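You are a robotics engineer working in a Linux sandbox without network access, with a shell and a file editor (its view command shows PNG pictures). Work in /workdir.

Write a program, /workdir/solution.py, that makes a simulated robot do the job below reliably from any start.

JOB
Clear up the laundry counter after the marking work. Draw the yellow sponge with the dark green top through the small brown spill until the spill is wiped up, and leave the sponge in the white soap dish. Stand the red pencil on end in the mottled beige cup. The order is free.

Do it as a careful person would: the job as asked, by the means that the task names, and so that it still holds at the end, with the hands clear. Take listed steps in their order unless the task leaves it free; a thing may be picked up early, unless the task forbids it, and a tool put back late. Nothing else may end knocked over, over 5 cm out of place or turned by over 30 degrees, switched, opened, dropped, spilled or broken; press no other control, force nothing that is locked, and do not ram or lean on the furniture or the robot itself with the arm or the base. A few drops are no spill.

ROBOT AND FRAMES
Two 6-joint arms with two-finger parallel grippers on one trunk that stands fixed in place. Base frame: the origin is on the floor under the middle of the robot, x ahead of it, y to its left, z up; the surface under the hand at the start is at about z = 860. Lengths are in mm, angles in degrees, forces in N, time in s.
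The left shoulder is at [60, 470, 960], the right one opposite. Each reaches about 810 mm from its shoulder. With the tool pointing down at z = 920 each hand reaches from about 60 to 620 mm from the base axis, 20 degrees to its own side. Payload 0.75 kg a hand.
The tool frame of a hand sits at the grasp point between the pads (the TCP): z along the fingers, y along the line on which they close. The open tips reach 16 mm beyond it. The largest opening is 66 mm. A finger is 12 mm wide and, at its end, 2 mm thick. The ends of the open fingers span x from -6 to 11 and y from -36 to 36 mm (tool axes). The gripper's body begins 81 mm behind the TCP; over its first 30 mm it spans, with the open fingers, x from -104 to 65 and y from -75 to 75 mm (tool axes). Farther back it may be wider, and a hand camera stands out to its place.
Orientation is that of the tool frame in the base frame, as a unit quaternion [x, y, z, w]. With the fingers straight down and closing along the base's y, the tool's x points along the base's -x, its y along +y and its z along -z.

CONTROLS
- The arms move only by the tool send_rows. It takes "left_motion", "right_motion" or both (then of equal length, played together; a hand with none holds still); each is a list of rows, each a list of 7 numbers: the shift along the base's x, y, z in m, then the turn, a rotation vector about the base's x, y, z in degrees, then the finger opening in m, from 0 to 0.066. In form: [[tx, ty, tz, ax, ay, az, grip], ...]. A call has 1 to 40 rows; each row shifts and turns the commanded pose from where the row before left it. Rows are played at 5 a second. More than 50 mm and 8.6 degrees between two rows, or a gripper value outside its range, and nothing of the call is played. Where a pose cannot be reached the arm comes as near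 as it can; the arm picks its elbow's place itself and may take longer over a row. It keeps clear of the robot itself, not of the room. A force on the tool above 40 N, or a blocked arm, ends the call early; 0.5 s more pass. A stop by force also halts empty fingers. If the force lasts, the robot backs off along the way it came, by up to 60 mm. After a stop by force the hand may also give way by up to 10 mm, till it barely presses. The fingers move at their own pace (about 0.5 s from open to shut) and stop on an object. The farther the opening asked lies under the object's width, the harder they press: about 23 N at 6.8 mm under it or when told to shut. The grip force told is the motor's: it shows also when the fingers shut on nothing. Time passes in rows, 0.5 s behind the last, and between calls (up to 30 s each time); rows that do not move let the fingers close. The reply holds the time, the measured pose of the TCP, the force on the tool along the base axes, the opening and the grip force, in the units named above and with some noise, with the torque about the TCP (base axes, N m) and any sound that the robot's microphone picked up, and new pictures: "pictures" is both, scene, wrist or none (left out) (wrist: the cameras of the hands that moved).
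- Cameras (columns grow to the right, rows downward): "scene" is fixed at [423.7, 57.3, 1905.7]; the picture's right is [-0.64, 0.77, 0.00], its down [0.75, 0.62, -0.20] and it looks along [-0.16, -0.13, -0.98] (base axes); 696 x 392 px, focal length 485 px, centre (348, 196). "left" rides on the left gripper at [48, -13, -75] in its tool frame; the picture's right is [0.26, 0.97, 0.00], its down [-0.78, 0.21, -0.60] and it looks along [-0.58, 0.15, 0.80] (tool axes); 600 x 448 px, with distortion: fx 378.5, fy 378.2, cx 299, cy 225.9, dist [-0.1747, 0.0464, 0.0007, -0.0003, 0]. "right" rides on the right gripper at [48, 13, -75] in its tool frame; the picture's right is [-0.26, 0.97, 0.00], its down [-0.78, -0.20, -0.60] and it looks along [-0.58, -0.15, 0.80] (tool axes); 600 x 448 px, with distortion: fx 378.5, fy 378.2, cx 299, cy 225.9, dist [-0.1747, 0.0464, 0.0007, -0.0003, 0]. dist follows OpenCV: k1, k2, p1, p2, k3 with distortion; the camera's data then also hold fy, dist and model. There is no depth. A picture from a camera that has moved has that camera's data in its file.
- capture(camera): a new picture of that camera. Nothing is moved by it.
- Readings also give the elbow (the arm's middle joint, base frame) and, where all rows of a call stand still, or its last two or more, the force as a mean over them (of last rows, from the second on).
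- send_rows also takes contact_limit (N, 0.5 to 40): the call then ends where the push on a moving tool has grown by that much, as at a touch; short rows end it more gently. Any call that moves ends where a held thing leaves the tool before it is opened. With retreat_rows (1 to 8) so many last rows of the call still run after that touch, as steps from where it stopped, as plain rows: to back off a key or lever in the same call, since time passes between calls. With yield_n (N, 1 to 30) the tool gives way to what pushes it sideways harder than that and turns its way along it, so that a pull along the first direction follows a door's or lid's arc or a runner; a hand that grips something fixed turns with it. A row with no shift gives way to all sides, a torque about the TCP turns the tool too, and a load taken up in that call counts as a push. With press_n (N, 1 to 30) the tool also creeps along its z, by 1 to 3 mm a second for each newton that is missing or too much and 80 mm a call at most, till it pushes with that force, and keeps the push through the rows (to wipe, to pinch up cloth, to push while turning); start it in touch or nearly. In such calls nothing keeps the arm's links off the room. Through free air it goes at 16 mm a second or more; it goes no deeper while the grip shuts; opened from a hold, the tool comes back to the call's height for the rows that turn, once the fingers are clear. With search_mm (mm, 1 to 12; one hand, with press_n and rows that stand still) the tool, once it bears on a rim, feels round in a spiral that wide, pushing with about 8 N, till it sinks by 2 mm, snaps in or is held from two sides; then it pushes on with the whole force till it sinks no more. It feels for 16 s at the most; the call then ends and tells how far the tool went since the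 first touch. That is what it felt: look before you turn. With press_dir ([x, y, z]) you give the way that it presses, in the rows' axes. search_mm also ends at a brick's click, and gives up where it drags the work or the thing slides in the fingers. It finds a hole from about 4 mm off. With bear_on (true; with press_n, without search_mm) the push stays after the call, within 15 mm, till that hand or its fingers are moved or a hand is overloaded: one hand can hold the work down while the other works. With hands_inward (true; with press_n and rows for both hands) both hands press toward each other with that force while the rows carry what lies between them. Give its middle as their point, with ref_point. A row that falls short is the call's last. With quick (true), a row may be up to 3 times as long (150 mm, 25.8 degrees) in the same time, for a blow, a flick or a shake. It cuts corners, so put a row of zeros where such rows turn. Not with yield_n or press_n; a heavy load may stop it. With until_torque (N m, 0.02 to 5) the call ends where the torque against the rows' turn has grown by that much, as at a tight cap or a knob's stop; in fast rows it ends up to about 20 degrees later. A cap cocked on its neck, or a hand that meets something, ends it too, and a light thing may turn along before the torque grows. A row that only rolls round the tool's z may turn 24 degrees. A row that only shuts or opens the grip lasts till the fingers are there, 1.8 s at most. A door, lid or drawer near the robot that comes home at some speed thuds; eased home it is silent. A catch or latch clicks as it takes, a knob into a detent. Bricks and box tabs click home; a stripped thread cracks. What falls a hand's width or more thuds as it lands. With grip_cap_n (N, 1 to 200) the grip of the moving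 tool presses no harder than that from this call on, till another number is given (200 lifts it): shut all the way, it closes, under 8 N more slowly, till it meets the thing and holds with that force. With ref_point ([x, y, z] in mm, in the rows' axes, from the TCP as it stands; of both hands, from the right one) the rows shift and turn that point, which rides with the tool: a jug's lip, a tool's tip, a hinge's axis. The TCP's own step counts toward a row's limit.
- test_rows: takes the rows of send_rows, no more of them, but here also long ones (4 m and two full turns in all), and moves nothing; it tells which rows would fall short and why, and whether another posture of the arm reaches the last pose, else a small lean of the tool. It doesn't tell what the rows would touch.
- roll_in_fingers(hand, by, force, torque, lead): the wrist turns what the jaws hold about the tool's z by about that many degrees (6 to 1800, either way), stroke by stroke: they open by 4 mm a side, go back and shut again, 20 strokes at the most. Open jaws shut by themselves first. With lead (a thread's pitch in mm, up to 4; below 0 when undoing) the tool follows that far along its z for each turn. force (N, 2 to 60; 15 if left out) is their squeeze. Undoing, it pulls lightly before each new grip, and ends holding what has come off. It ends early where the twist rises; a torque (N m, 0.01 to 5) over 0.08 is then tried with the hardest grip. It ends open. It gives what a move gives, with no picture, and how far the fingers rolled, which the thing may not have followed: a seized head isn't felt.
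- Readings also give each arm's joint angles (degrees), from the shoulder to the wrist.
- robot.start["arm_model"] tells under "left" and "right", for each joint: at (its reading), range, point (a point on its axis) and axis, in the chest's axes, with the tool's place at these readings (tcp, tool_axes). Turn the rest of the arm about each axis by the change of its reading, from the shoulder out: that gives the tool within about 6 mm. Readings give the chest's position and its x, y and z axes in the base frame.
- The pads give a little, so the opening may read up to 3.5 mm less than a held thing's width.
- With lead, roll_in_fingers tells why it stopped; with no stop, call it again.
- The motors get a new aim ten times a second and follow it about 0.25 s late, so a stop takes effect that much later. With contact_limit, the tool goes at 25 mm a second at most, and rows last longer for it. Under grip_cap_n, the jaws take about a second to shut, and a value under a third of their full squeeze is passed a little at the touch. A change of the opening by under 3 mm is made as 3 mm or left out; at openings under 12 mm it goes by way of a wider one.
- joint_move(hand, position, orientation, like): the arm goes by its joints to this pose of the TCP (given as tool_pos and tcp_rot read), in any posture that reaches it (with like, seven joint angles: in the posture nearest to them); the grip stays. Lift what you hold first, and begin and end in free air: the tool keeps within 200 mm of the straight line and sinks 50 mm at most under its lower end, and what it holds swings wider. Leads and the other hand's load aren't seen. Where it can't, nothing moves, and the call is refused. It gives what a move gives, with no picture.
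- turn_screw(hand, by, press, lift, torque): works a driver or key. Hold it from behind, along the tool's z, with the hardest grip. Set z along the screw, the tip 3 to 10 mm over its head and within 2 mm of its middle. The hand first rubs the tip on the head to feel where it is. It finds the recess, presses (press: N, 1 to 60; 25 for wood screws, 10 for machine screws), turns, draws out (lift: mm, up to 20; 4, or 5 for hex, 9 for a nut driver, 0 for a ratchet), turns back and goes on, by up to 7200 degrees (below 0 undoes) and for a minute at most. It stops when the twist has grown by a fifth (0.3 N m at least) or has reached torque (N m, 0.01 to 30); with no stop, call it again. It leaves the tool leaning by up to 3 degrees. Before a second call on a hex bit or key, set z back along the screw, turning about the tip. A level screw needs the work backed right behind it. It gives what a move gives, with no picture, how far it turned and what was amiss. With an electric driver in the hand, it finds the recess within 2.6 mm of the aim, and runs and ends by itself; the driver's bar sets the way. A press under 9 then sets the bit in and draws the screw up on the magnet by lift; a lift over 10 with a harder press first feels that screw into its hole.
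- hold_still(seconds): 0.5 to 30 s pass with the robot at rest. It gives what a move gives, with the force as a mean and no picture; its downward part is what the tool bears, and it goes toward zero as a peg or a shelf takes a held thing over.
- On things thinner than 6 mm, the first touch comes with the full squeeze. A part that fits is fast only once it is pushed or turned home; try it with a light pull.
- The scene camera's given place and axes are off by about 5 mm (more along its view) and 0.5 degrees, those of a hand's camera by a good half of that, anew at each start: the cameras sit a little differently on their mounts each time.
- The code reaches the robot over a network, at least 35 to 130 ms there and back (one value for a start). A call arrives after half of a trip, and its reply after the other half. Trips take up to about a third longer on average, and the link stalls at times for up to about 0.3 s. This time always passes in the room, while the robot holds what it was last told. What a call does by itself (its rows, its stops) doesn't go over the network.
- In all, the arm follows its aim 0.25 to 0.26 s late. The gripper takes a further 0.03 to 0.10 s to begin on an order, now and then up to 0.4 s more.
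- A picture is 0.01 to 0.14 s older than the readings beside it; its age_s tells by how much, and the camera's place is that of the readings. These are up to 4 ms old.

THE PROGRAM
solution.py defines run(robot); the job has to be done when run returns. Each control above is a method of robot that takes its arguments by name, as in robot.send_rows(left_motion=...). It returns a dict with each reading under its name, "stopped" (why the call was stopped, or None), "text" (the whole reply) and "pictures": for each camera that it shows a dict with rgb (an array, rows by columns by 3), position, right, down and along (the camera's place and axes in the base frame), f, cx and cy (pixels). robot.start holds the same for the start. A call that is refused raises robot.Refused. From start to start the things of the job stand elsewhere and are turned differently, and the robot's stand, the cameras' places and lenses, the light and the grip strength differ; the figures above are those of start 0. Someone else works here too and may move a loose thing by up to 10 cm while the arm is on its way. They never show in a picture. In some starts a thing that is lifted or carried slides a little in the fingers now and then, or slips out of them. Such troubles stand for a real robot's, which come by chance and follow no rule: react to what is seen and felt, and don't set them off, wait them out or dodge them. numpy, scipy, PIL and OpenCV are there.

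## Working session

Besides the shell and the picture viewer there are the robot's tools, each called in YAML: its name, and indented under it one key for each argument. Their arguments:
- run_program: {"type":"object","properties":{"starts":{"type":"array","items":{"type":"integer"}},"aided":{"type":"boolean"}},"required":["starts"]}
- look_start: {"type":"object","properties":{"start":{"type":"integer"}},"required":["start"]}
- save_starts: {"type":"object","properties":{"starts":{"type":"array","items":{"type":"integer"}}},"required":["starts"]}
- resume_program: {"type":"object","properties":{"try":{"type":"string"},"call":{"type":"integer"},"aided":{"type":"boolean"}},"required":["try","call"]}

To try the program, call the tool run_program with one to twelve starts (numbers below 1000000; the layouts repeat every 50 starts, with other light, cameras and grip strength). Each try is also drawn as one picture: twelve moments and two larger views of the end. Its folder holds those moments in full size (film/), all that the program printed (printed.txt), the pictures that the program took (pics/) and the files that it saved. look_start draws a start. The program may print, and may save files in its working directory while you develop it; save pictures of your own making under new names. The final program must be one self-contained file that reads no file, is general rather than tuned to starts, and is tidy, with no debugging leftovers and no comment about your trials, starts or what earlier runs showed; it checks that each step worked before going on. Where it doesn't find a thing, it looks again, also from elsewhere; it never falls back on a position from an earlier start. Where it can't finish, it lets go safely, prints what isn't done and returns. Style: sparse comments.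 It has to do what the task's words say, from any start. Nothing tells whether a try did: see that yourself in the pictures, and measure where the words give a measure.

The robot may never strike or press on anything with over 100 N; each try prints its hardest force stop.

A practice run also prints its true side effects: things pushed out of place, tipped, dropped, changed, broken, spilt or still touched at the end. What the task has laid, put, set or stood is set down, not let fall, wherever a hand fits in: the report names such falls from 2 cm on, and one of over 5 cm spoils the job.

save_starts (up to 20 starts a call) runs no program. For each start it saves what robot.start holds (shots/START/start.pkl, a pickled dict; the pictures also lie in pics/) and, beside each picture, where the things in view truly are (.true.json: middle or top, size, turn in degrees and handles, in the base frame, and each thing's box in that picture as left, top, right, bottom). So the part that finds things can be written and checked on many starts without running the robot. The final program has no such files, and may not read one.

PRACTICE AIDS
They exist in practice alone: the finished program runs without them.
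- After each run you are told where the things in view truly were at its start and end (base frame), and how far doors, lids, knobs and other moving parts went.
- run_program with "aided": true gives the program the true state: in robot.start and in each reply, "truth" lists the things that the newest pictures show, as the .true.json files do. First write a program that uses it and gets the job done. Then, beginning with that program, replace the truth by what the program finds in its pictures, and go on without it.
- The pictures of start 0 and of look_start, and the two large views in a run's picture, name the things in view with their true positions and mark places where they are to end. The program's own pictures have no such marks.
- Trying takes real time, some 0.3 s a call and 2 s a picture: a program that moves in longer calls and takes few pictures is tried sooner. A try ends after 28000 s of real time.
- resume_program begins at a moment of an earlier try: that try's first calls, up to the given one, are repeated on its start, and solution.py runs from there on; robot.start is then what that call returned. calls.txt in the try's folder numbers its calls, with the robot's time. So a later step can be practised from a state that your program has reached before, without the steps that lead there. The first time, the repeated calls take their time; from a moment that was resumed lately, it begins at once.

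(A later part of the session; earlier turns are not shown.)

```bash
cd /workdir && sed -n 900,1420p solution.py
```

```text
def rim_share(view, place):
    """How much of the dish's rim is seen round a place."""
    bands = [outline_of(place, DISH, [DISH_TOP], out) for out in range(-8, 7, 2)]
    return (sample(white(view.tone), view.project(np.array(bands))).max(0) > 0.4).mean()


def change_about(dish, before, now):
    """The area round the dish, in square mm, that has turned from white to wood or from wood to white."""
    def found(view, score):
        return sample(np.float32(score), view.project(np.dstack([GRID, np.full(GRID.shape[:2], DISH_TOP)]))) > 0.5

    distance, clear = box_distance(dish.local(GRID), DISH), cv2.erode(now.free, np.ones((15, 15)))
    gone = found(before, white(before.tone)) & found(now, wooden(now.tone)) & (distance < 20)
    pale = grey(now.tone) * ramp(now.tone[..., 2] + 1.2 * clear, -0.4, -0.1)
    come = found(before, cv2.erode(wooden(before.tone), np.ones((5, 5)))) & found(now, pale) & (distance < 120)
    return CELL ** 2 * ndimage.binary_opening(gone | come, np.ones((4, 4))).sum()


def paint_pixels(view, near):
    """The pixels of the largest red patch among those for which near holds."""
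    mask = red(view.tone) * view.free > 0.5
    uv = np.argwhere(mask)[:, ::-1]
    if len(uv):
        mask[uv[:, 1], uv[:, 0]] = near(uv)
    return largest_patch(ndimage.binary_closing(mask, iterations=2))


def long_axis(points, way):
    """Both ends of a strip of points; the second lies toward way."""
    middle, axis = points.mean(0), np.linalg.eigh(np.cov(points.T))[1][:, -1]
    axis *= 1 if axis @ way > 0 else -1
    return middle + np.percentile((points - middle) @ axis, [0.5, 99.5])[:, None] * axis


def fit_pencil(view, guess, yaw):
    """The pencil from close by, where only the end that points toward yaw need be seen."""
    def laid(uv):
        return view.hit(uv, TABLE + PENCIL_RADIUS)[:, :2]

    uv = paint_pixels(view, lambda uv: box_distance(guess.local(laid(uv)), (PAINT_HALF + 25, 22.0, 0.0)) < 0)
    if len(uv) < 600:
        return None
    start, end = long_axis(laid(uv), toward(yaw)[:2])
    return Thing(end - (PAINT_HALF + 2) * toward(heading(end - start))[:2], heading(end - start))


def cup_edges():
    """Edges of the cup seen from -x and above, about the middle of its rim, and the way to their darker side."""
    round_, sides = np.c_[ring(1.0, 36), np.zeros(36)], np.array([[0, 1.0, 0], [0, -1.0, 0]])
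    far, near = round_[round_[:, 0] > -0.1], round_[round_[:, 0] < -0.2]
    parts = [(CUP_RADIUS * far, far), (CUP_INSIDE * round_, -round_),
             ((CUP_RADIUS - 1.5) * near + (TABLE - CUP_TOP) * UP, near)]
    parts += [((CUP_RADIUS - 0.01 * depth) * sides - depth * UP, sides) for depth in range(6, 88, 5)]
    return [np.vstack(column) for column in zip(*parts)]


def fit_cup(view, guess):
    """The cup from the side: it is bluer than the wood and the shadows, and its rim is the brightest part."""
    points, darker = cup_edges()
    middle = at(guess.xy, CUP_TOP)

    def outline(x):
        rot = turn([x[3], x[4], 0]) @ turn([0, 0, heading(middle + x[:3] - view.pos)])
        return [view.project(middle + x[:3] + (points + out * darker) @ rot.T) for out in (0.0, 0.5)]

    blue = view.tone[..., 2] - view.tone[..., 1]
    slope = np.dstack(np.gradient(cv2.GaussianBlur(blue, (0, 0), 1.6))[::-1])
    slope = np.float32(slope * (view.free / (0.02 + np.linalg.norm(slope, axis=2)))[..., None])
    uv, outside = outline(np.zeros(5))
    normals = (outside - uv) / np.linalg.norm(outside - uv, axis=1, keepdims=True)
    distance, starts = np.linalg.norm((middle - view.pos)[:2]), []
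    frames = np.array([turn([0, 0, heading(middle - view.pos) + np.degrees(aside / distance)])
                       for aside in range(-120, 121, 2)])
    for farther in range(-112, 113, 16):
        places = np.array([(distance + farther, 0, CUP_TOP + higher - view.pos[2]) for higher in range(-36, 37, 2)])
        outlines = (view.project(view.pos + (places[:, None] + points) @ frame.T) for frame in frames)
        votes = np.array([-(sample(slope, edge) * normals).sum(2).mean(1) for edge in outlines])
        frame, place = np.unravel_index(np.argmax(votes), votes.shape)
        starts.append((votes.max(), view.pos + frames[frame] @ places[place] - middle))
    stages = [(blue, reach) for reach in (7, 5, 4, 3)]
    fits = [fit_outline(outline, np.r_[start, 0, 0], [30, 30, 30, 3, 3], stages, view.free)
            for vote, start in sorted(starts, key=first)[-6:] if vote > 0.25]
    x, share, _ = max(fits, key=lambda fit: fit[2], default=(np.zeros(5), 0, 0))
    return Sighting(middle + x[:3], turn([x[3], x[4], 0]), share) if share > 0.45 else None


def pencil_rays(view):
    """Rays to the upper and the lower end of the red that shows over the cup, in a view seen from the cup; or None."""
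    ahead = toward(heading(-view.pos))

    def beside_cup(uv):
        rays = view.rays(uv)
        return view.pos - rays * (view.pos @ ahead) / np.maximum(rays @ ahead, 0.1)[:, None]

    uv = paint_pixels(view, lambda uv: np.linalg.norm(beside_cup(uv) - 50 * UP, axis=1) < 150)
    if len(uv) < 40:
        return None
    rays = long_axis(beside_cup(uv), -UP) - view.pos
    return rays / np.linalg.norm(rays, axis=1, keepdims=True)


def hanging_pencil(views):
    """The pencil's lower end, and the way it points, from two views seen from the cup; or None."""
    rays = [pencil_rays(view) for view in views]
    if any(pair is None for pair in rays):
        return None
    across = [np.eye(3) - np.outer(low, low) for _, low in rays]
    end = np.linalg.solve(sum(across), sum(a @ view.pos for a, view in zip(across, views)))
    way = np.cross(*(np.cross(*pair) for pair in rays))
    way *= -np.sign(way[2]) / np.linalg.norm(way)
    if np.linalg.norm(across[0] @ (end - views[0].pos)) > 6:
        return None
    return end + (PENCIL_HALF - PAINT_HALF) * way, way


def pencil_in_cup(view, cup):
    """Whether the red goes out of sight behind the near half of the cup's rim."""
    view = seen_from(view, cup.centre, cup.rot)
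    rays = pencil_rays(view)
    if rays is None:
        return False
    spot = view.pos - rays[1] * view.pos[2] / rays[1][2]
    return np.linalg.norm(spot) < CUP_RADIUS + 12 and spot @ toward(heading(view.pos)) > -8


FINDERS = {"sponge": find_sponge, "dish": find_dish, "pencil": find_pencil, "cup": find_cup}
SOLIDS = {"sponge": (SPONGE, SPONGE_TOP), "dish": (DISH, DISH_TOP), "cup": ((CUP_RADIUS,) * 3, CUP_TOP),
          "pencil": ((PENCIL_HALF, PENCIL_RADIUS, 0.0), TABLE + 2 * PENCIL_RADIUS)}
CLUTTER_TOP = TABLE + 130
LOOKOUTS = [(-10, 340, 4), (-10, 200, 4), (-10, 50, 4), (90, 30, 12), (90, 160, 12), (90, 290, 12),
            (190, 290, 16), (190, 170, 16), (170, 60, 18)]  # beyond the counter's edge, to the side, and pitch


def distance_from(mask):
    """Signed distance in mm."""
    if not mask.any():
        return np.full(mask.shape, 999.0)
    return CELL * (ndimage.distance_transform_edt(~mask) - ndimage.distance_transform_edt(mask))


class Counter:
    """What lies where, and how the hands get about between it."""

    def __init__(self, robot):
        self.robot, readings = robot, dict(robot.start)
        self.left, self.right = (Hand(robot, side, readings) for side in ("left", "right"))
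        self.cast = View(robot.start["pictures"]["scene"]).colour_cast()
        self.things, self.origins, self.view, self.spill = {}, {}, None, None
        self.glimpsed = np.zeros((3, *GRID.shape[:2]), bool)  # the ground as the hands saw it
        self.clutter = self.walls = self.covered = distance_from(self.glimpsed[0])
        self.front = CORNER[0]

    @property
    def area(self):
        return region() & (GRID[..., 0] > self.front - 4)

    def home(self, hand):
        """Out of the scene camera's way; over the counter with a load."""
        x, z = (self.front + 110, 1030) if hand.load else (hand.shoulder[0] + 170, 1130)
        return np.array([x, hand.shoulder[1], z]), attitude(0)

    def get_ready(self):
        glimpses = []
        for hand in (self.left, self.right):
            views, (pos, rot) = [hand.look()], self.home(hand)
            for stop in ((hand.pos + pos) / 2 + [40, 0, 0], pos):
                hand.go(stop, rot)
                views.append(hand.look())
            hand.calibrate(views)
            glimpses += views
        self.survey()
        self.origins = {name: copy.copy(thing) for name, thing in self.things.items() if thing}
        self.glimpsed = np.any([self.ground(view, 25) for view in glimpses], 0)

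    def picture(self):
        view = View(self.robot.capture(camera="scene")["pictures"]["scene"], self.cast)
        self.left.hide(view)
        self.right.hide(view)
        return view

    def survey(self):
        """Note the things of the job and all else that stands on the counter."""
        for hand in (self.right, self.left):
            if np.linalg.norm(hand.pos - self.home(hand)[0]) > 20:
                self.park(hand)
        self.view = self.picture()
        self.things = {name: finder(self.view, self.area) for name, finder in FINDERS.items()}
        if not self.left.load and not self.right.load:
            self.map_clutter(self.view)

    def ground(self, view, margin):
        """Three maps: what a view shows, what of it is neither wood nor the job's, and what of that is not flat."""
        tone = view.tone
        wood, seen = from_above(view, wooden(tone), TABLE)
        flat = np.maximum(brown(tone), ramp(tone[..., 0], -0.2, -0.4) * ramp(tone[..., 1], -0.1, 0.1))
        other = seen - wood
        for name, thing in self.things.items():
            if thing:
                shape, top = SOLIDS[name]
                for z in (TABLE, top):
                    spots = view.pos[:2] + (GRID - view.pos[:2]) * (view.pos[2] - z) / (view.pos[2] - TABLE)
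                    other[box_distance(thing.local(spots), shape) < margin] = 0
        return np.array([seen, other, other - from_above(view, flat, TABLE)[0]]) > 0.5

    def map_clutter(self, view):
        """At the back, what is unseen or runs off the map counts as a wall; all other things as lower."""
        maps = self.ground(view, 8)
        seen, covered, raised = np.where(maps[0], maps, self.glimpsed)
        self.front = GRID[np.argmax((maps[0] & ~covered)[:, np.abs(GRID[0, :, 1]) < 330].mean(1) > 0.55), 0, 0]
        raised = ndimage.binary_opening(raised & (GRID[..., 0] > self.front + 20), iterations=6)
        back = GRID[..., 0] > self.front + 250
        unseen = ndimage.binary_opening(~seen, iterations=6) & back
        walls = ndimage.binary_propagation(unseen | raised & back & (np.abs(GRID[..., 1]) > 470),
                                           mask=(unseen | raised) & back)
        self.covered = distance_from(ndimage.binary_opening(covered | ~seen, iterations=3))
        self.clutter, self.walls = distance_from(raised), distance_from(walls)

    def search(self, finder):
        """Look once more from above, and then along the counter with the free hands."""
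        found = finder(self.picture(), self.area)
        for hand in (self.right, self.left):
            if found is None and not hand.load:
                for ahead, aside, pitch in LOOKOUTS:
                    pos = np.array([self.front + ahead, np.copysign(aside, hand.shoulder[1]), 1060])
                    self.travel(hand, *hand.above(pos, attitude(0, pitch), 0))
                    found = finder(hand.look(), self.area)
                    if found is not None:
                        break
                self.park(hand)
        return found

    def find(self, name):
        self.things[name] = self.things[name] or self.search(FINDERS[name])
        if not self.things[name]:
            raise Trouble(f"the {name} is nowhere to be seen")
        return self.things[name]

    def shift_all(self, shift):
        """Take up the scene camera's error, which is much the same all over the counter."""
        if np.linalg.norm(shift) < 25:
            for thing in filter(None, self.things.values()):
                thing.xy = thing.xy + shift

    def gap(self, points, skip=()):
        """The least distance of points from the things on the counter."""
        cells = cells_of(points)
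        gaps = [self.walls[cells], np.maximum(self.clutter[cells], points[:, 2] - CLUTTER_TOP)]
        for name, thing in self.things.items():
            if thing and name not in skip:
                shape, top = SOLIDS[name]
                gaps.append(np.maximum(box_distance(thing.local(points), shape), points[:, 2] - top - thing.raised))
        return float(np.min(gaps))

    def travel(self, hand, pos, rot, skip=()):
        """Take a hand to a pose by the lowest way that is clear."""
        def room(pose):
            points = hull(*pose, hand.grip, hand.load)
            return min(self.gap(points, skip), points[:, 2].min() - TABLE)

        goal = hand.posture(pos, rot)
        if goal is None:
            raise Trouble("a place is out of reach")
        if hull(hand.pos, hand.rot, hand.grip, hand.load)[:, 2].min() < TABLE + 10:
            hand.go(*hand.above(hand.pos, hand.rot, 30), step=10)
        enough, ways = min(25, room((hand.pos, hand.rot)) - 3, room((pos, rot)) - 3), []
        for rise in (0, 30, 60, 100, 150):
            z = min(hand.pos[2], pos[2]) + rise
            stops = [hand.lean_to_reach(at(end, z), spin, at(end, z))
                     for end, spin in ((hand.pos, hand.rot), (pos, rot)) if end[2] < z]
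            way = hand.sweep([hand.posture(*stop[1]) for stop in stops if stop] + [goal])
            ways.append((min(map(room, way)), way))
            if ways[-1][0] >= enough:
                break
        if hand.play(max(ways, key=first)[1]):
            raise Trouble("the arm was stopped on its way")

    def park(self, hand):
        hand.grip = hand.grip if hand.load else OPEN
        self.travel(hand, *self.home(hand))

    def withdraw(self, hand):
        """Take an empty hand up from whatever it is near."""
        if hand.pos[2] < CUP_TOP + 50:
            hand.go(*hand.above(hand.pos, hand.rot, 45), step=10)
        hand.set_grip(OPEN)

    def vantage(self, hand, points, pos, rot, margin):
        """Look from the nearest place behind or above a pose from which the hand's camera shows all points."""
        yaw, best = yaw_pitch(rot)[0], (np.inf, None)
        for rise in (0, 25, 50, 90):
            for back in range(5, 260, 15):
                found = hand.lean_to_reach(pos + rise * UP - back * toward(yaw), rot, points.mean(0))
                if found and hand.sees(points, *found[1], margin):
                    gap = min(self.gap(hull(*found[1], OPEN)), found[1][0][2] - pos[2] + 25)
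                    cost = np.hypot(rise, back) + 3 * found[0] + 6 * max(0, 25 - gap)
                    best = min(best, (cost, found[1]), key=first)
                    break
        if best[1] is None:
            raise Trouble("there is no place to look from")
        self.travel(hand, *best[1])
        return hand.look()

    def poke(self, hand, spot, way, distance, yaw):
        """Push with the nearly shut fingertips against the sponge's side at spot, with a heading near yaw."""
        opening, best, skip = 14.0, (np.inf, None), ("sponge", "dish")
        for swing in range(-90, 91, 30):
            for pitch in (30, 10):
                rot = attitude(yaw + swing, pitch)
                found = hand.lean_to_reach(spot + distance * way - TIP * rot[:, 2], rot, spot + distance * way, 32)
                if found:
                    rot = found[1][1]
                    points = fingers(opening) @ rot.T
                    points = points[points[:, 2] < points[:, 2].min() + 26]
                    tips = points[:8]
                    flare = (points @ way).max() - (tips @ way).max()
                    lead = tips.mean(0) + way * ((points @ way).max() - tips.mean(0) @ way)
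                    pos = spot - at(lead, tips[:, 2].min())
                    gap = min(self.gap(hull(pos + k * way, rot, opening), skip) for k in (-8, distance))
                    cost = 2 * flare + np.ptp(tips[:, 2]) + 0.2 * found[0] + 2 * max(0, 15 - gap) + 0.06 * abs(swing)
                    best = min(best, (cost, (pos, rot)), key=first)
        if best[1] is None:
            raise Trouble("a place is out of reach")
        pos, rot = best[1]
        hand.grip = opening
        self.travel(hand, *hand.above(pos - 10 * way, rot, 60))
        hand.settle(*hand.above(pos - 10 * way, rot, 0), tolerance=2.5, tries=3)
        hand.go(*hand.above(pos + distance * way, rot, 0), step=4)
        hand.play(hand.line([hand.above(pos - 6 * way, rot, rise) for rise in (3, 60)], 12))
        hand.set_grip(OPEN)


DISH_FLOOR, DISH_INSIDE = TABLE + 4, np.array([51.0, 36.0])
SPONGE_HEIGHT = SPONGE_TOP - TABLE
SPONGE_BODY = block((-48, 48), (-33, 33), (-SPONGE_HEIGHT, 0))
SPONGE_CORNERS = np.array([[48.0, 33, 0], [-48, 33, 0], [-48, -33, 0], [48, -33, 0]])
PUSH, DRAG = 12.0, 3.0  # how far the first finger pushes the sponge aside, and how far that draws it back
FIRM, LIGHT = (16.0, 44.0), (13.0, 52.0)  # how far the fingertips go under the sponge's top, and their opening
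DRAW, SWIVEL = 32.0, 14.0  # how far the dish may be slid and turned
PITCHES = {48: 10.0, 40: 1.0, 32: 0.0, 24: 2.0}  # with their costs: from 48 the camera sees the held sponge edge-on


def grip_on(pitch, depth):
    """The middle of the sponge's top and its axes, in the tool's frame."""
    rot = attitude(0, pitch)
    return FINGERTIP + rot.T @ [0, 0, depth], rot.T


def turned_from(usual, yaw):
    """What it costs to turn the hand from a heading at which it has looked: its errors turn with it."""
    return 0.0 if usual is None else 0.2 * abs(wrap(yaw - usual))


def pitch_costs(depth, plan):
    return {pitch: min(plan(grip_on(pitch, depth))[0], 300) + cost for pitch, cost in PITCHES.items()}


class Sponge:
    """Takes, carries and sets down the sponge with the right hand."""

    def __init__(self, counter):
        self.counter, self.hand = counter, counter.right
        self.held = self.gripped = self.taken_from = self.level = None
        self.most_tilt = 6.0

    def accept(self, name, seen):
        """Note a thing as the hand has seen it, and with it the hand's own level."""
        top = SOLIDS[name][1]
        if not seen or abs(seen.centre[2] - top) > 28 or np.linalg.norm(seen.tilt) > 24:
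            raise Trouble(f"the {name} is not where it was")
        self.counter.things[name] = self.hand.adopt(seen, top)
        return self.counter.things[name]

    def glance(self, name, yaw):
        (shape, top), thing = SOLIDS[name], self.counter.find(name)
        points = outline_of(thing, shape, (top, top - 12))
        view = self.counter.vantage(self.hand, points, at(thing.xy, TABLE + 115), attitude(yaw, 12), 50)
        return self.accept(name, (fit_sponge if name == "sponge" else fit_dish)(view, thing))

    def sight(self, name, pose, rise):
        """Look from afar, then from just over the pose in which the hand will work, for its errors change with it.

        Returns the thing, and the first sight of it with the hand's pose and level."""
        hand, (close, leeway) = self.hand, (close_sponge, 50) if name == "sponge" else (close_dish, 25)
        yaw = yaw_pitch(pose(self.counter.find(name), None)[1])[0]
        thing = self.glance(name, yaw)
        overview = thing, (hand.pos, hand.rot), (hand.tilt, hand.lift)
        for _ in range(4):
            expected = at(thing.xy, SOLIDS[name][1])
            self.counter.travel(hand, *self.post(*hand.above(*pose(thing, yaw), rise)))
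            seen = close(hand.look(), expected, turn([0, 0, thing.yaw]))
            thing = self.accept(name, seen)
            if np.linalg.norm(thing.xy - overview[0].xy) > leeway:
                break
            if np.linalg.norm(seen.centre - expected) < 8 and np.linalg.norm(seen.tilt) < 5:
                return thing, overview
        raise Trouble(f"the {name} is not where it was")

    def post(self, pos, rot):
        """A hand that points far forward steps back to see what lies under its fingers."""
        yaw, pitch = yaw_pitch(rot)
        for back in np.arange(2 * (pitch - 40), 0, -8):
            pose = pos - back * toward(yaw), rot
            if self.hand.reaches(*pose) and self.counter.gap(hull(*pose, OPEN), ("sponge", "dish")) > 15:
                return pose
        return pos, rot

    def entry(self, sponge, yaw, pitch, side, depth, lean):
        """The fingers open no wider than the sponge: one goes down first and pushes it, then the other follows."""
        lower = OPEN / 2 * np.radians(lean)
        stages = [(9, -14, 18), (9, 8, 18), (4, 8, 18), (0, 8, 18), (-4, 8, 18)]
        stages += list(np.linspace(stages[-1], (-PUSH, 12 + lower, lean), 9)[1:])
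        stages += [(-PUSH, deeper + lower, lean) for deeper in np.arange(depth, 12, -4)[::-1]]
        poses = []
        for out, deep, roll in stages:
            rot = turn(-side * roll * toward(yaw)) @ attitude(yaw, pitch)
            place = at(sponge.xy, SPONGE_TOP - deep) + side * (OPEN / 2 + out) * toward(yaw + 90)
            poses.append((place - rot @ (FINGERTIP + [0, side * OPEN / 2, 0]), rot))
        return poses

    def entry_cost(self, sponge, poses):
        poses = [poses[k] for k in (0, 1, 4, -1)]
        bend = min(self.hand.bend(*pose, extra=18) for pose in poses)
        if bend <= LEAST_BEND:
            return np.inf
        pos, rot = poses[-1]
        yaw, pushed = yaw_pitch(rot)[0], pos + rot @ FINGERTIP
        body = at(pushed, SPONGE_TOP) + SPONGE_BODY @ turn([0, 0, yaw]).T
        gap = min(self.counter.gap(np.vstack([hull(*pose, OPEN), body]), ("sponge",)) for pose in poses)
        stretch = max(self.hand.stretch(*pose) for pose in poses)
        return (2 * max(0, 20 - gap) + 0.5 * max(0, self.counter.front + 50 - pushed[0]) + 2 * max(0, stretch - 565)
                + max(0, 28 - bend) + 0.1 * abs(wrap(yaw - self.hand.outward(sponge.xy))))

    def best_entry(self, sponge, depth, costs, usual=None):
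        for lean in (0, 7, 13):
            options = [(costs[pitch] + turned_from(usual, yaw), self.entry(sponge, yaw, pitch, side, depth, lean))
                       for pitch in PITCHES for yaw in (sponge.yaw, sponge.yaw + 180) for side in (1, -1)]
            cost, poses = min(((cost + self.entry_cost(sponge, poses), poses) for cost, poses in options), key=first)
            if np.isfinite(cost):
                return poses
        raise Trouble("the sponge is out of reach")

    def aimed(self, poses, sponge):
        """Rolled, the hand errs differently: correct an entry by a look from its start, less so as it unrolls."""
        expected = at(sponge.xy, SPONGE_TOP)
        seen = close_sponge(self.hand.look(), expected, turn([0, 0, sponge.yaw]))
        if not seen:
            return poses
        if np.linalg.norm(seen.centre - expected) > 18:
            raise Trouble("the sponge is not where it was")
        rolls = np.array([rot[2, 1] - poses[-1][1][2, 1] for _, rot in poses])
        return [(pos + share * (seen.centre - expected), rot) for share, (pos, rot) in zip(rolls / rolls[0], poses)]

    def straddle(self, poses):
        """Make an entry and return the middle of the sponge's top; back out where a finger has tipped it."""
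        hand, (pos, rot) = self.hand, poses[-1]
        hand.settle(*poses[0], tolerance=2)
        hand.go(*poses[1], step=10)
        hand.settle(*poses[1], tolerance=2)
        hand.play(poses[2:])
        hand.settle(pos, rot, tries=2)
        top = at(pos + rot @ FINGERTIP, SPONGE_TOP)
        seen = close_sponge(hand.look(), top, turn([0, 0, yaw_pitch(rot)[0]]))
        if seen and np.linalg.norm(seen.tilt) > self.most_tilt:
            self.most_tilt += 3
            hand.play(poses[::-1])
            raise Trouble("a finger came down on the sponge")
        return top

    def take(self, depth, squeeze, costs, level=None):
        """Pick the sponge up; costs tells for each pitch of the fingers how badly it suits the work to come."""
        hand = self.hand
        if self.held:
            raise Trouble("the sponge is still in the hand")
        sponge = self.sight("sponge", lambda guess, yaw: self.best_entry(guess, depth, costs, yaw)[-1], depth + 22)[0]
        poses = self.best_entry(sponge, depth, costs, yaw_pitch(hand.rot)[0])
        self.counter.travel(hand, *poses[0], ("sponge",))
        top = self.straddle(self.aimed(poses, sponge))
        hand.set_grip(squeeze, 3)
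        yaw, pitch = yaw_pitch(hand.rot)
        self.gripped = (top - DRAG * toward(yaw) - hand.pos) @ hand.rot * [1, 0, 1], attitude(0, pitch).T
        self.hold(*self.gripped)
        self.taken_from, self.level = Thing(top, yaw), level or (hand.tilt, hand.lift)
        self.counter.things["sponge"] = None
        hand.go(*hand.above(hand.pos, hand.rot, 28))
        self.measure()
        return sponge

    def hold(self, centre, rot):
        self.held = centre, rot
        self.hand.load = [centre + SPONGE_BODY @ rot.T]

    def measure(self):
        """Check that the sponge is still held, and note how it sits."""
        hand, view = self.hand, self.look()
        seen = fit_held(view, *self.placed(self.gripped))
        if seen:
            self.hold((seen.centre - hand.pos) @ hand.rot, hand.rot.T @ seen.rot)

    def look(self):
        view = self.hand.look()
        if not self.hand.holds:
            raise Trouble("the sponge left the fingers")
        return view

    def placed(self, held):
        return self.hand.pos + self.hand.rot @ held[0], self.hand.rot @ held[1]

    def sole_at(self, held, xy, z, yaw, most):
        """The lean, and the pose that puts the held sponge's lowest edge at height z; or None."""
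        rot = turn([0, 0, yaw]) @ held[1].T
        found = self.hand.lean_to_reach(at(xy, z + SPONGE_HEIGHT) - rot @ held[0], rot, at(xy, z), most)
        if not found:
            return None
        lean, (pos, rot) = found
        lowest = (pos + (held[0] + SPONGE_BODY @ held[1].T) @ rot.T)[:, 2].min()
        pos = pos + (z - lowest) * UP
        return (lean, (pos, rot)) if (pos + BODY @ rot.T)[:, 2].min() > TABLE + 12 else None

    def let_go(self):
        """Open and rise; the sponge fills the whole opening, so see that it stays behind."""
        hand, held, (centre, spin) = self.hand, self.held, self.placed(self.held)
```

```bash
cd /workdir && sed -n 1420,1962p solution.py
```

```text
        hand, held, (centre, spin) = self.hand, self.held, self.placed(self.held)
        pos, rot = hand.pos, hand.rot
        self.held, hand.load = None, []
        hand.set_grip(OPEN, 3)
        for deeper in (3, 9, 0):
            hand.play(hand.line([hand.above(pos, rot, rise) for rise in (20, 48)], 5))
            if stays_behind(hand.look(), centre, spin):
                self.counter.things["sponge"] = Thing(centre, heading(spin[:, 0]))
                return
            hand.go(pos - deeper * UP, rot, step=8)
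        hand.set_grip(LIGHT[1], 3)
        self.hold(*held)
        raise Trouble("the sponge clings to the fingers")

    def resting_pose(self):
        """The pose for setting the sponge on bare wood within easy reach, near where it lay."""
        counter, hand, place, spots, options = self.counter, self.hand, self.taken_from, [], []
        for shift in itertools.product(range(-140, 141, 20), repeat=2):
            for yaw in (place.yaw, hand.outward(place.xy + shift)):
                spot = Thing(place.xy + shift, yaw)
                points = outline_of(spot, SPONGE, [TABLE])
                gap = min(counter.gap(points), counter.covered[cells_of(points)].min())
                if counter.spill is not None:
                    gap = min(gap, box_distance(spot.local(counter.spill), SPONGE).min())
                spots.append((0.1 * np.hypot(*shift) + 0.04 * abs(wrap(yaw - place.yaw)) + max(0, 25 - gap), spot))
        for cost, spot in sorted(spots, key=first)[:40]:
            found = self.sole_at(self.held, spot.xy, TABLE, spot.yaw, 12)
            if found:
                lean, pose = found
                gap = counter.gap(hull(*pose, OPEN))
                options.append((cost + 2 * lean + 2 * max(0, 20 - gap) + 0.3 * max(0, hand.stretch(*pose) - 530), pose))
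        if not options:
            raise Trouble("the sponge cannot be set down")
        return min(options, key=first)[1]

    def put_back(self):
        hand = self.hand
        hand.tilt, hand.lift = self.level
        pose = self.resting_pose()
        self.counter.travel(hand, *hand.above(*pose, 28))
        hand.go(*pose, step=8)
        hand.settle(*pose, tolerance=2.5, tries=2)
        self.let_go()

    def topple(self):
        """Where the sponge has rolled onto its side, push it back onto its foam."""
        counter = self.counter
        upended = not (counter.things["sponge"] or self.held) and find_upended(counter.view, counter.area)
        if upended:
            spot, way = at(upended.xy, TABLE + 50), toward(upended.yaw)
            if (spot + 50 * way)[0] < counter.front + 20:
                raise Trouble("the sponge stands on its side at the counter's edge")
            counter.poke(self.hand, spot - 32 * way, way, 56, self.hand.outward(spot))
            counter.survey()

    def dangles(self):
        """Whether the sponge hangs on an open finger; one that lies on the counter looks smaller from up here."""
        hand = self.hand
        hand.go(*hand.above(hand.pos, hand.rot, max(0, SPONGE_TOP + 120 - hand.pos[2])), step=10)
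        return (deep_green(hand.look().tone) > 0.5).mean() > 0.1

    def recover(self):
        hand = self.hand
        if not (self.held and hand.holds):
            hand.set_grip(OPEN)
            self.counter.withdraw(hand)
            if not (self.held and self.dangles()):
                self.held, hand.load, hand.tilt, hand.lift = None, [], np.eye(3), 0.0
                return
        self.put_back()


class SpongeChore:
    def __init__(self, sponge):
        self.sponge, self.counter, self.hand = sponge, sponge.counter, sponge.hand

    def recover(self):
        self.sponge.recover()

    give_up = recover


class Wiping(SpongeChore):
    task = "wiping up the spill"
    press, wet = 11.0, None

    def done(self):
        counter = self.counter
        if counter.spill is not None:
            self.wet = residue(counter.view, counter.spill)
            return not len(self.wet)
        counter.spill = find_spill(counter.view, counter.area)
        if counter.spill is None:
            counter.spill = counter.search(find_spill)
        if counter.spill is None:
            raise Trouble("the spill is nowhere to be seen")
        self.wet = counter.spill
        return False

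    def strokes(self, spill, held, aside=0.0):
        """The cost, and the poses at both ends of a stroke across the spill with the sponge flat on the counter."""
        best, hand = (np.inf, None), self.hand
        body = [held[0] + SPONGE_BODY @ held[1].T]
        for swing in (0, 15, -15, 30, -30, 45, -45):
            yaw = hand.outward(spill.mean(0)) + swing
            local = Thing(spill.mean(0), yaw).local(spill)
            low, high = local.min(0), local.max(0)
            middle = at(spill.mean(0), TABLE) + toward(yaw) * ((low[0] + high[0]) / 2 + aside)
            cost, ends = 0.1 * abs(swing), []
            for side, edge in ((-1, low[1]), (1, high[1])):
                choices = []
                for beyond in (36, 25, 12, 0, -12):
                    spot = middle + toward(yaw + 90) * (edge + side * beyond)
                    found = self.sponge.sole_at(held, spot, TABLE, yaw, 16)
                    if found:
                        gap = self.counter.gap(hull(*found[1], FIRM[1], body), ("sponge",))
                        price = 0.012 * (36 - beyond) ** 2 + 2 * max(0, 14 - gap) + 2 * found[0]
                        choices.append((price + 0.2 * max(0, hand.stretch(*found[1]) - 555), found[1]))
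                price, pose = min(choices, key=first, default=(np.inf, None))
                cost, ends = cost + price, ends + [pose]
            best = min(best, (cost, ends), key=first)
        if best[1] is None and aside > -25:
            cost, ends = self.strokes(spill, held, aside - 10)
            return cost + 60, ends
        return best

    def pressed(self, pos, rot):
        """The aim under a pose that presses the sponge on; one that leans has to be pushed flat first."""
        hollow = (pos + rot @ self.sponge.held[0])[2] - SPONGE_TOP
        return pos - (self.press + 1.5 * hollow) * UP, rot

    def run(self):
        sponge, hand, spill = self.sponge, self.hand, self.wet
        sponge.topple()
        listed = self.counter.find("sponge")
        seen = sponge.take(*FIRM, pitch_costs(FIRM[0], lambda held: self.strokes(spill, held)))
        if np.linalg.norm(seen.xy - listed.xy) < 25:
            spill = spill + seen.xy - listed.xy
        for aside in (-7, 7):
            ends = self.strokes(spill, sponge.held, aside)[1]
            if not ends:
                raise Trouble("the spill is out of reach")
            start, end = ends
            self.counter.travel(hand, *hand.above(*start, 25))
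            hand.settle(*hand.above(*start, 10), tolerance=2.5, tries=3)
            low = [self.pressed(*pose) for pose in (start, end, start)]
            if hand.play(hand.line(low + [hand.above(*start, 28)], 12)):
                hand.go(*hand.above(hand.pos, hand.rot, 30))
                self.press -= 4
            sponge.measure()
        self.press = min(self.press + 6, 24)
        sponge.put_back()


class Stowing(SpongeChore):
    task = "leaving the sponge in the soap dish"
    seated, draws, glare = False, 0, 250.0  # glare: how much change in the picture is put down to the light
    dish = level = yaw = None

    def done(self):
        sponge = self.counter.things["sponge"]
        self.seated = self.seated and bool(sponge) and rim_share(self.counter.view, sponge) > 0.35
        return self.seated

    def pose(self, dish, held, usual=None):
        """The cost and the pose for setting the held sponge into the dish, with a heading near usual if given."""
        best = (np.inf, None)
        for yaw in (dish.yaw, dish.yaw + 180):
            found = self.sponge.sole_at(held, dish.xy, DISH_FLOOR + 2, yaw, 32)
            if found:
                lean, (pos, rot) = found
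                pos = pos - 0.1 * lean * toward(self.hand.outward(dish.xy))
                gap = self.counter.gap(hull(pos, rot, OPEN), ("sponge", "dish"))
                cost = lean + 2 * max(0, 20 - gap) + 0.03 * abs(wrap(yaw - self.hand.outward(dish.xy)))
                best = min(best, (cost + turned_from(usual, yaw), (pos, rot)), key=first)
        return best

    def reachable(self, *arguments):
        pose = self.pose(*arguments)[1]
        if not pose:
            raise Trouble("the dish is out of reach")
        return pose

    def uncover(self):
        """Take the sponge off a dish that it has missed."""
        things, sponge = self.counter.things, self.sponge
        dish = things["dish"] or self.dish
        if box_distance(dish.local(outline_of(self.counter.find("sponge"), SPONGE, [TABLE])), DISH).min() < 6:
            things["dish"] = dish
            sponge.take(*FIRM, PITCHES, self.level)
            sponge.put_back()
            self.counter.survey()

    def too_far(self, dish):
        return not any(self.sponge.sole_at(grip_on(pitch, LIGHT[0]), dish.xy, DISH_FLOOR + 2, dish.yaw + half, 20)
                       for pitch in PITCHES for half in (0, 180))

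    def astride(self, dish, pitch):
        """The pose with a fingertip on either side of the wall at the dish's near end."""
        out = self.hand.outward(dish.xy)
        rot = attitude(out + wrap(dish.yaw + 90 - out, 180), pitch)
        wall = at(dish.xy, DISH_FLOOR) - (DISH[0] - 2) * toward(out + wrap(dish.yaw - out, 180))
        return wall - 12 * toward(yaw_pitch(rot)[0]) - rot @ FINGERTIP, rot

    def draw_near(self):
        """Slide and turn the dish toward the arm, but keep it close to where it first stood."""
        hand, counter, listed = self.hand, self.counter, self.counter.find("dish")
        origin, out = counter.origins.get("dish", listed), hand.outward(listed.xy)
        away = listed.xy - DRAW * toward(out)[:2] - origin.xy
        goal = Thing(origin.xy + away * DRAW / max(DRAW, np.linalg.norm(away)),
                     origin.yaw - np.clip(wrap(origin.yaw - out, 180), -SWIVEL, SWIVEL))
        pitches = [pitch for pitch in (32, 40, 48, 54)
                   if hand.bend(*self.astride(listed, pitch), extra=pitch - 36) > LEAST_BEND]
        if not pitches or counter.gap(outline_of(goal, DISH, [DISH_TOP]), ("dish", "sponge")) < 0:
            return
        dish = self.sponge.glance("dish", yaw_pitch(self.astride(listed, 0)[1])[0])
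        (pos, rot), spin = self.astride(dish, pitches[0]), turn([0, 0, wrap(goal.yaw - dish.yaw, 180)])
        end = at(dish.xy + goal.xy - listed.xy, 0) + spin @ (pos - at(dish.xy, 0))
        hand.grip = PINCH
        counter.travel(hand, *hand.above(pos, rot, 35))
        hand.touch_down(pos, rot)
        hand.set_grip(0, 3)
        if 2 < hand.width < 8:
            hand.go(at(end, hand.pos[2] - 10), spin @ rot, step=6)
        hand.set_grip(PINCH, 3)
        hand.go(*hand.above(hand.pos, hand.rot, 45), step=10)

    def run(self):
        sponge, hand = self.sponge, self.hand
        sponge.topple()
        if self.dish:
            self.uncover()
        if self.draws < 2 and self.too_far(self.counter.find("dish")):
            self.draws += 1
            self.draw_near()
            self.counter.survey()
        depth = LIGHT[0]
        costs = pitch_costs(depth, lambda held: self.pose(self.counter.find("dish"), held))
        pitch = yaw_pitch(sponge.best_entry(self.counter.find("sponge"), depth, costs)[-1][1])[1]
        dish, overview = sponge.sight("dish", lambda guess, yaw: self.reachable(guess, grip_on(pitch, depth), yaw), 22)
        self.dish, self.level, self.yaw = dish, (hand.tilt, hand.lift), yaw_pitch(hand.rot)[0]
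        costs = pitch_costs(depth, lambda held: self.pose(dish, held, self.yaw))
        sponge.take(*LIGHT, {other: cost + 1.5 * abs(other - pitch) for other, cost in costs.items()})
        hand.tilt, hand.lift = self.level
        self.counter.travel(hand, *hand.above(*self.reachable(dish, sponge.held, self.yaw), 30))
        sponge.measure()
        self.confirm(dish)
        self.land(*self.reachable(dish, sponge.held, self.yaw))
        sponge.let_go()
        self.seat(*overview)
        self.seated = True

    def confirm(self, dish):
        """The held sponge hides the dish from the hand's camera, so see from above that it is still there."""
        if change_about(dish, self.counter.view, self.counter.picture()) > self.glare:
            self.glare *= 5
            self.counter.survey()
            raise Trouble("the dish is not where it was")

    def land(self, pos, rot):
        """Lower the sponge; where the rim pushes it up in the fingers, lift it and move away from that side."""
        sponge, hand = self.sponge, self.hand
        for tries in range(5):
            hand.settle(*hand.above(pos, rot, 15), tolerance=1.2)
            free, (centre, spin) = sponge.look(), sponge.placed(sponge.held)
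            hand.go(pos, rot, step=5)
            hand.settle(pos, rot, tries=2)
            rise, side = pushed_up(free, sponge.look(), centre, spin)
            if rise < 3 + tries or not side.any():
                return
            hand.go(*hand.above(pos, rot, 15), step=8)
            pos = pos - at(4 * spin @ side, 0)
        raise Trouble("the sponge does not go into the dish")

    def seat(self, dish, post, level):
        """From where the empty dish was seen, see that the sponge lies flat in it; push it off the rim if not."""
        hand = self.hand
        for tries in range(6):
            hand.tilt, hand.lift = level
            self.counter.travel(hand, *post)
            view = hand.look()
            seen = fit_sponge(view, dish, SPONGE_TOP + 8, 10.0)
            if not seen or np.linalg.norm(seen.xy - dish.xy) > 40 or rim_share(view, dish) < 0.27:
                break
            tops = seen.centre + SPONGE_CORNERS @ seen.rot.T
            self.counter.things["sponge"], seen.raised = seen, tops[:, 2].max() - SPONGE_TOP
            if seen.raised < DISH_FLOOR - TABLE + 6.5 and np.linalg.norm(seen.tilt) < 4:
                return
            hand.tilt, hand.lift = self.level
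            self.nudge(tops - SPONGE_HEIGHT * seen.rot[:, 2] + at(self.dish.xy - dish.xy, 0), 8 + 2 * tries)
        raise Trouble("the sponge does not lie in the dish")

    def nudge(self, corners, beyond):
        dish, sides = self.dish, []
        for k in range(4):
            out = toward(dish.yaw + 90 * k)
            pair = corners[np.argsort(corners @ out)[2:]]
            over = (pair - at(dish.xy, 0)) @ out - DISH_INSIDE[k % 2]
            sides.append(((pair[:, 2] + 0.6 * np.clip(over, -4, 12)).mean(), k, out, pair, over))
        _, _, out, pair, over = max(sides)
        spot = pair.mean(0) + np.clip((over[0] - over[1]) / 12, -0.3, 0.3) * (pair[0] - pair[1])
        self.counter.poke(self.hand, at(spot, DISH_TOP + 9), -out, max(over.max(), 0) + beyond, self.yaw)


PINCH, GRIP_AT = 30.0, 40.0  # the opening round the pencil, and how far from its middle it is held
HANG = PENCIL_HALF + GRIP_AT
HOVER, BOTTOM = 32.0, CUP_FLOOR + 2 - CUP_TOP  # heights of its lower end over the cup's rim
PAD = np.array([3.0, 0.0, TIP - PENCIL_RADIUS])


class Standing:
    """The left hand takes the pencil near one end and swings it upright; the right one watches it go in."""
    task = "standing the pencil in the cup"

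    def __init__(self, counter):
        self.counter, self.hand, self.watcher = counter, counter.left, counter.right
        self.held = self.taken_from = None
        self.stood = False

    def grasp_cost(self, pos, rot):
        """A fingertip that goes down beyond the counter's edge would catch on it."""
        hand, (yaw, pitch) = self.hand, yaw_pitch(rot)
        gap = self.counter.gap(hull(pos, rot, PINCH), ("pencil",))
        tips = pos + fingers(PINCH) @ rot.T
        beyond = self.counter.front + 14 - tips[tips[:, 2] < TABLE + 2, 0].min()
        return (2 * max(0, 20 - gap) + 2 * max(0, beyond) + 60 * abs(rot[2, 1]) + 0.3 * abs(pitch + 5)
                + 0.04 * abs(wrap(yaw - hand.outward(pos))) + 0.04 * abs(wrap(yaw - yaw_pitch(hand.rot)[0])))

    def grasp(self, pencil, turns=(0, 180)):
        """The best pose with the fingertips on the counter and the pencil's long end under the camera."""
        hand, options = self.hand, []
        for yaw in np.add(pencil.yaw, turns):
            spot = at(pencil.xy, TABLE + PENCIL_RADIUS) + GRIP_AT * toward(yaw)
            for pitch in (0, -15):
                for roll in (0, 12, -12):
                    rot = turn(roll * toward(yaw)) @ attitude(yaw, pitch)
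                    found = hand.lean_to_reach(spot + 10 * UP - rot @ PAD, rot, spot, 32)
                    if found:
                        rot = found[1][1]
                        pos = spot - rot @ PAD
                        pos[2] += TABLE - (pos + fingers(2 * PENCIL_RADIUS) @ rot.T)[:, 2].min()
                        options.append((self.grasp_cost(pos, rot), (pos, rot)))
        if not options:
            raise Trouble("the pencil is out of reach")
        return min(options, key=first)[1]

    def sight(self):
        hand, guess = self.hand, self.counter.find("pencil")
        pos, rot = self.grasp(guess)
        points = outline_of(guess, (PENCIL_HALF, 15.0, 0.0), (TABLE,))
        view = self.counter.vantage(hand, points, at(guess.xy, TABLE + 110), attitude(yaw_pitch(rot)[0], 0), 30)
        pencil = find_pencil(view, region(guess.xy, 60))
        if not pencil:
            raise Trouble("the pencil is not where it was")
        self.counter.shift_all(pencil.xy - guess.xy)
        self.counter.things["pencil"] = pencil
        pos, rot = self.grasp(pencil)
        self.counter.travel(hand, *hand.above(pos, rot, 38), ("pencil",))
        pencil = fit_pencil(hand.look(), pencil, yaw_pitch(rot)[0])
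        if not pencil:
            raise Trouble("the pencil is not where it was")
        self.counter.things["pencil"] = pencil
        return pencil

    def take(self):
        hand = self.hand
        self.taken_from = self.grasp(self.sight(), [0])
        hand.grip = PINCH
        hand.touch_down(*self.taken_from)
        hand.set_grip(0, 3)
        if not (hand.holds and 6 < hand.width < 12):
            raise Trouble("the fingers missed the pencil")
        self.hold(-toward(yaw_pitch(hand.rot)[0]))
        self.counter.things["pencil"] = None
        hand.go(*hand.above(hand.pos, hand.rot, 25), step=10)

    def hold(self, way):
        """Note the way in which the long end points from the fingers."""
        self.held = way @ self.hand.rot
        self.hand.load = [PAD + np.linspace(HANG - 2 * PENCIL_HALF, HANG, 14)[:, None] * self.held]

    def let_go(self):
        self.held, self.hand.load = None, []
        self.hand.set_grip(PINCH, 4)

    def put_back(self):
        hand, (pos, rot) = self.hand, self.taken_from
        way = rot @ self.held
        rot = turn(np.degrees(np.arcsin(-way[2])) * toward(heading(way) - 90)) @ rot
        self.counter.travel(hand, *hand.above(pos, rot, 30))
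        hand.go(pos - 3 * UP, rot, step=6)
        self.let_go()

    def upright(self, rim, yaw, slant, heights):
        """Poses with the pencil's end at heights over the rim, on a slanting line through the middle of the cup."""
        rot = attitude(yaw, 90 - slant - np.degrees(np.arctan2(self.held[2], self.held[0])))
        way = rot @ self.held
        return [(rim - 40 * UP + way * ((z + 40) / way[2] - HANG) - rot @ PAD, rot) for z in heights]

    def approach(self, rim):
        """The heading and slant with which the pencil goes into the cup."""
        hand, options = self.hand, []
        for swing, slant in itertools.product(range(-80, 81, 10), (0, 6, 12, 18)):
            yaw = hand.outward(rim) + swing
            poses = self.upright(rim, yaw, slant, (HOVER + 15, 0, BOTTOM))
            postures = [hand.posture(*pose) for pose in poses]
            if min(map(hand.kin.margin, postures)) > 8 and all(hand.reaches(*pose) for pose in poses):
                points = hull(*poses[-1], PINCH)
                gap = min(self.counter.gap(points, ("cup",)), points[:, 2].min() - TABLE)
                bend, twist = min(joints[4] for joints in postures), max(abs(joints[3]) for joints in postures)
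                cost = (0.5 * slant + max(0, yaw_pitch(poses[0][1])[1] - 86) + 2 * max(0, 35 - gap) + max(0, 35 - bend)
                        + 0.1 * (abs(swing) + twist) + 0.3 * max(0, 90 - wrap(self.watcher.outward(rim) - yaw)))
                options.append((cost, yaw, slant))
        if not options:
            raise Trouble("the cup is out of reach")
        return min(options)[1:]

    def posts(self, cup):
        """Two poses from which the watching hand sees the cup and the pencil over it."""
        watcher, busy = self.watcher, hull(self.hand.pos, self.hand.rot, PINCH)
        busy, aim, options = np.vstack([busy, busy - 100 * UP]), at(cup.xy, CUP_TOP + 25), []
        for swing in range(-40, 41, 10):
            yaw = watcher.outward(cup.xy) + swing
            for distance, pitch in itertools.product(range(300, 560, 20), (22, 30, 38)):
                rot = attitude(yaw, pitch)
                pos = aim - distance * rot @ watcher.eye_rot[:, 2] - rot @ watcher.eye_pos
                if watcher.reaches(pos, rot):
                    points = hull(pos, rot, OPEN)
                    apart = np.linalg.norm(points[::3, None] - busy[::3], axis=2).min()
                    if apart > 70 and self.counter.gap(points) > 30:
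                        hidden = max(0, 65 - abs(wrap(yaw - yaw_pitch(self.hand.rot)[0])))
                        options.append((distance + 2 * pitch + 10 * hidden + 0.3 * abs(swing), swing, (pos, rot)))
                        break
        pairs = [(a[0] + b[0], [a[2], b[2]]) for a in options for b in options if b[1] - a[1] >= 30]
        if not pairs:
            raise Trouble("there is no place to look from")
        return min(pairs, key=first)[1]

    def watch(self, post):
        """The watching hand's view from a post, and the cup in it."""
        self.counter.travel(self.watcher, *post)
        view, guess = self.watcher.look(), self.counter.things["cup"]
        cup = fit_cup(view, guess)
        if not cup or np.linalg.norm(cup.xy - guess.xy) > 45:
            raise Trouble("the cup is not where it was")
        return view, cup

    def line_up(self):
        """Bring the pencil over the cup; the way in, and the cup as the watching hand sees it."""
        hand, counter, cup = self.hand, self.counter, self.counter.find("cup")
        rim = at(cup.xy, CUP_TOP)
        yaw, slant = self.approach(rim)
        counter.travel(hand, *self.upright(rim, yaw, slant, [HOVER])[0])
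        posts = self.posts(cup)
        for _ in range(4):
            sights = [self.watch(post) for post in posts]
            seen = hanging_pencil([seen_from(view, cup.centre, cup.rot) for view, cup in sights])
            if not hand.holds:
                raise Trouble("the pencil left the fingers")
            if seen:
                end, way = seen
                rim = hand.pos + hand.rot @ PAD + HANG * way - end
                if np.linalg.norm(rim - at(cup.xy, CUP_TOP)) > 80:
                    break
                self.hold(way)
                over, *way_in = self.upright(rim, yaw, slant, (HOVER, 12, BOTTOM))
                aside, askew = np.linalg.norm((over[0] - hand.pos)[:2]), np.linalg.norm(turn_of(over[1] @ hand.rot.T))
                hand.play(hand.line([(hand.pos + max(0, 15 - end[2]) * UP, hand.rot), over], 12))
                if aside < 24 and askew < 9:
                    return way_in, sights[-1][1]
        raise Trouble("the pencil could not be lined up with the cup")

    def run(self):
        hand = self.hand
        if not hand.load:
            self.take()
        (mouth, bottom), cup = self.line_up()
        hand.settle(*mouth, tolerance=2.5, tries=3)
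        if hand.go(*bottom, step=7) or not pencil_in_cup(self.watcher.look(), cup):
            hand.go(*hand.above(*mouth, 25), step=12)
            raise Trouble("the pencil did not go into the cup")
        hand.settle(*bottom, tolerance=2.5, tries=2)
        self.let_go()
        hand.go(*hand.above(hand.pos - 55 * toward(yaw_pitch(hand.rot)[0]), hand.rot, 25), step=10)
        self.stood = pencil_in_cup(self.watcher.look(), cup)

    def done(self):
        pencil, cup = self.counter.things["pencil"], self.counter.find("cup")
        lying = pencil and pencil.score > 0.7 and (not self.taken_from or np.linalg.norm(pencil.xy - cup.xy) > 80)
        if self.hand.load or lying:
            self.stood = False
        elif not self.stood:
            self.stood = pencil_in_cup(*self.watch(self.posts(cup)[1]))
            self.counter.park(self.watcher)
        return self.stood

    def recover(self):
        if not (self.hand.load and self.hand.holds):
            self.let_go()
            self.counter.withdraw(self.hand)

    def give_up(self):
        if self.hand.load and self.hand.holds:
            self.put_back()
        self.recover()


def attempt(step, *arguments):
    """The step's result, or None where it ran into trouble or a picture could not be made sense of."""
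    try:
        return step(*arguments) or False
    except (Trouble, ArithmeticError, ValueError, cv2.error) as trouble:
        print(f"Trouble: {trouble}.")


def insist(step, tries=3):
    for _ in range(tries):
        if attempt(step) is not None:
            break


def see_to(chore, tries=6):
    """Work at a chore till a fresh look at the counter shows it done; else put down what is held."""
    for left in range(tries, -1, -1):
        done = None if attempt(chore.counter.survey) is None else attempt(chore.done)
        if done:
            return True
        if left and done is not None and attempt(chore.run) is None:
            insist(chore.recover)
    insist(chore.give_up)
    attempt(chore.counter.survey)
    return False


def run(robot):
    counter = Counter(robot)
    attempt(counter.get_ready)
    sponge = Sponge(counter)
    stowing = Stowing(sponge)
    done = {chore.task: see_to(chore) for chore in (Wiping(sponge), stowing, Standing(counter))}
    done[stowing.task] = done[stowing.task] and see_to(stowing)
    for task in done:
        print(f"{'Done' if done[task] else 'Not done'}: {task}.")
```

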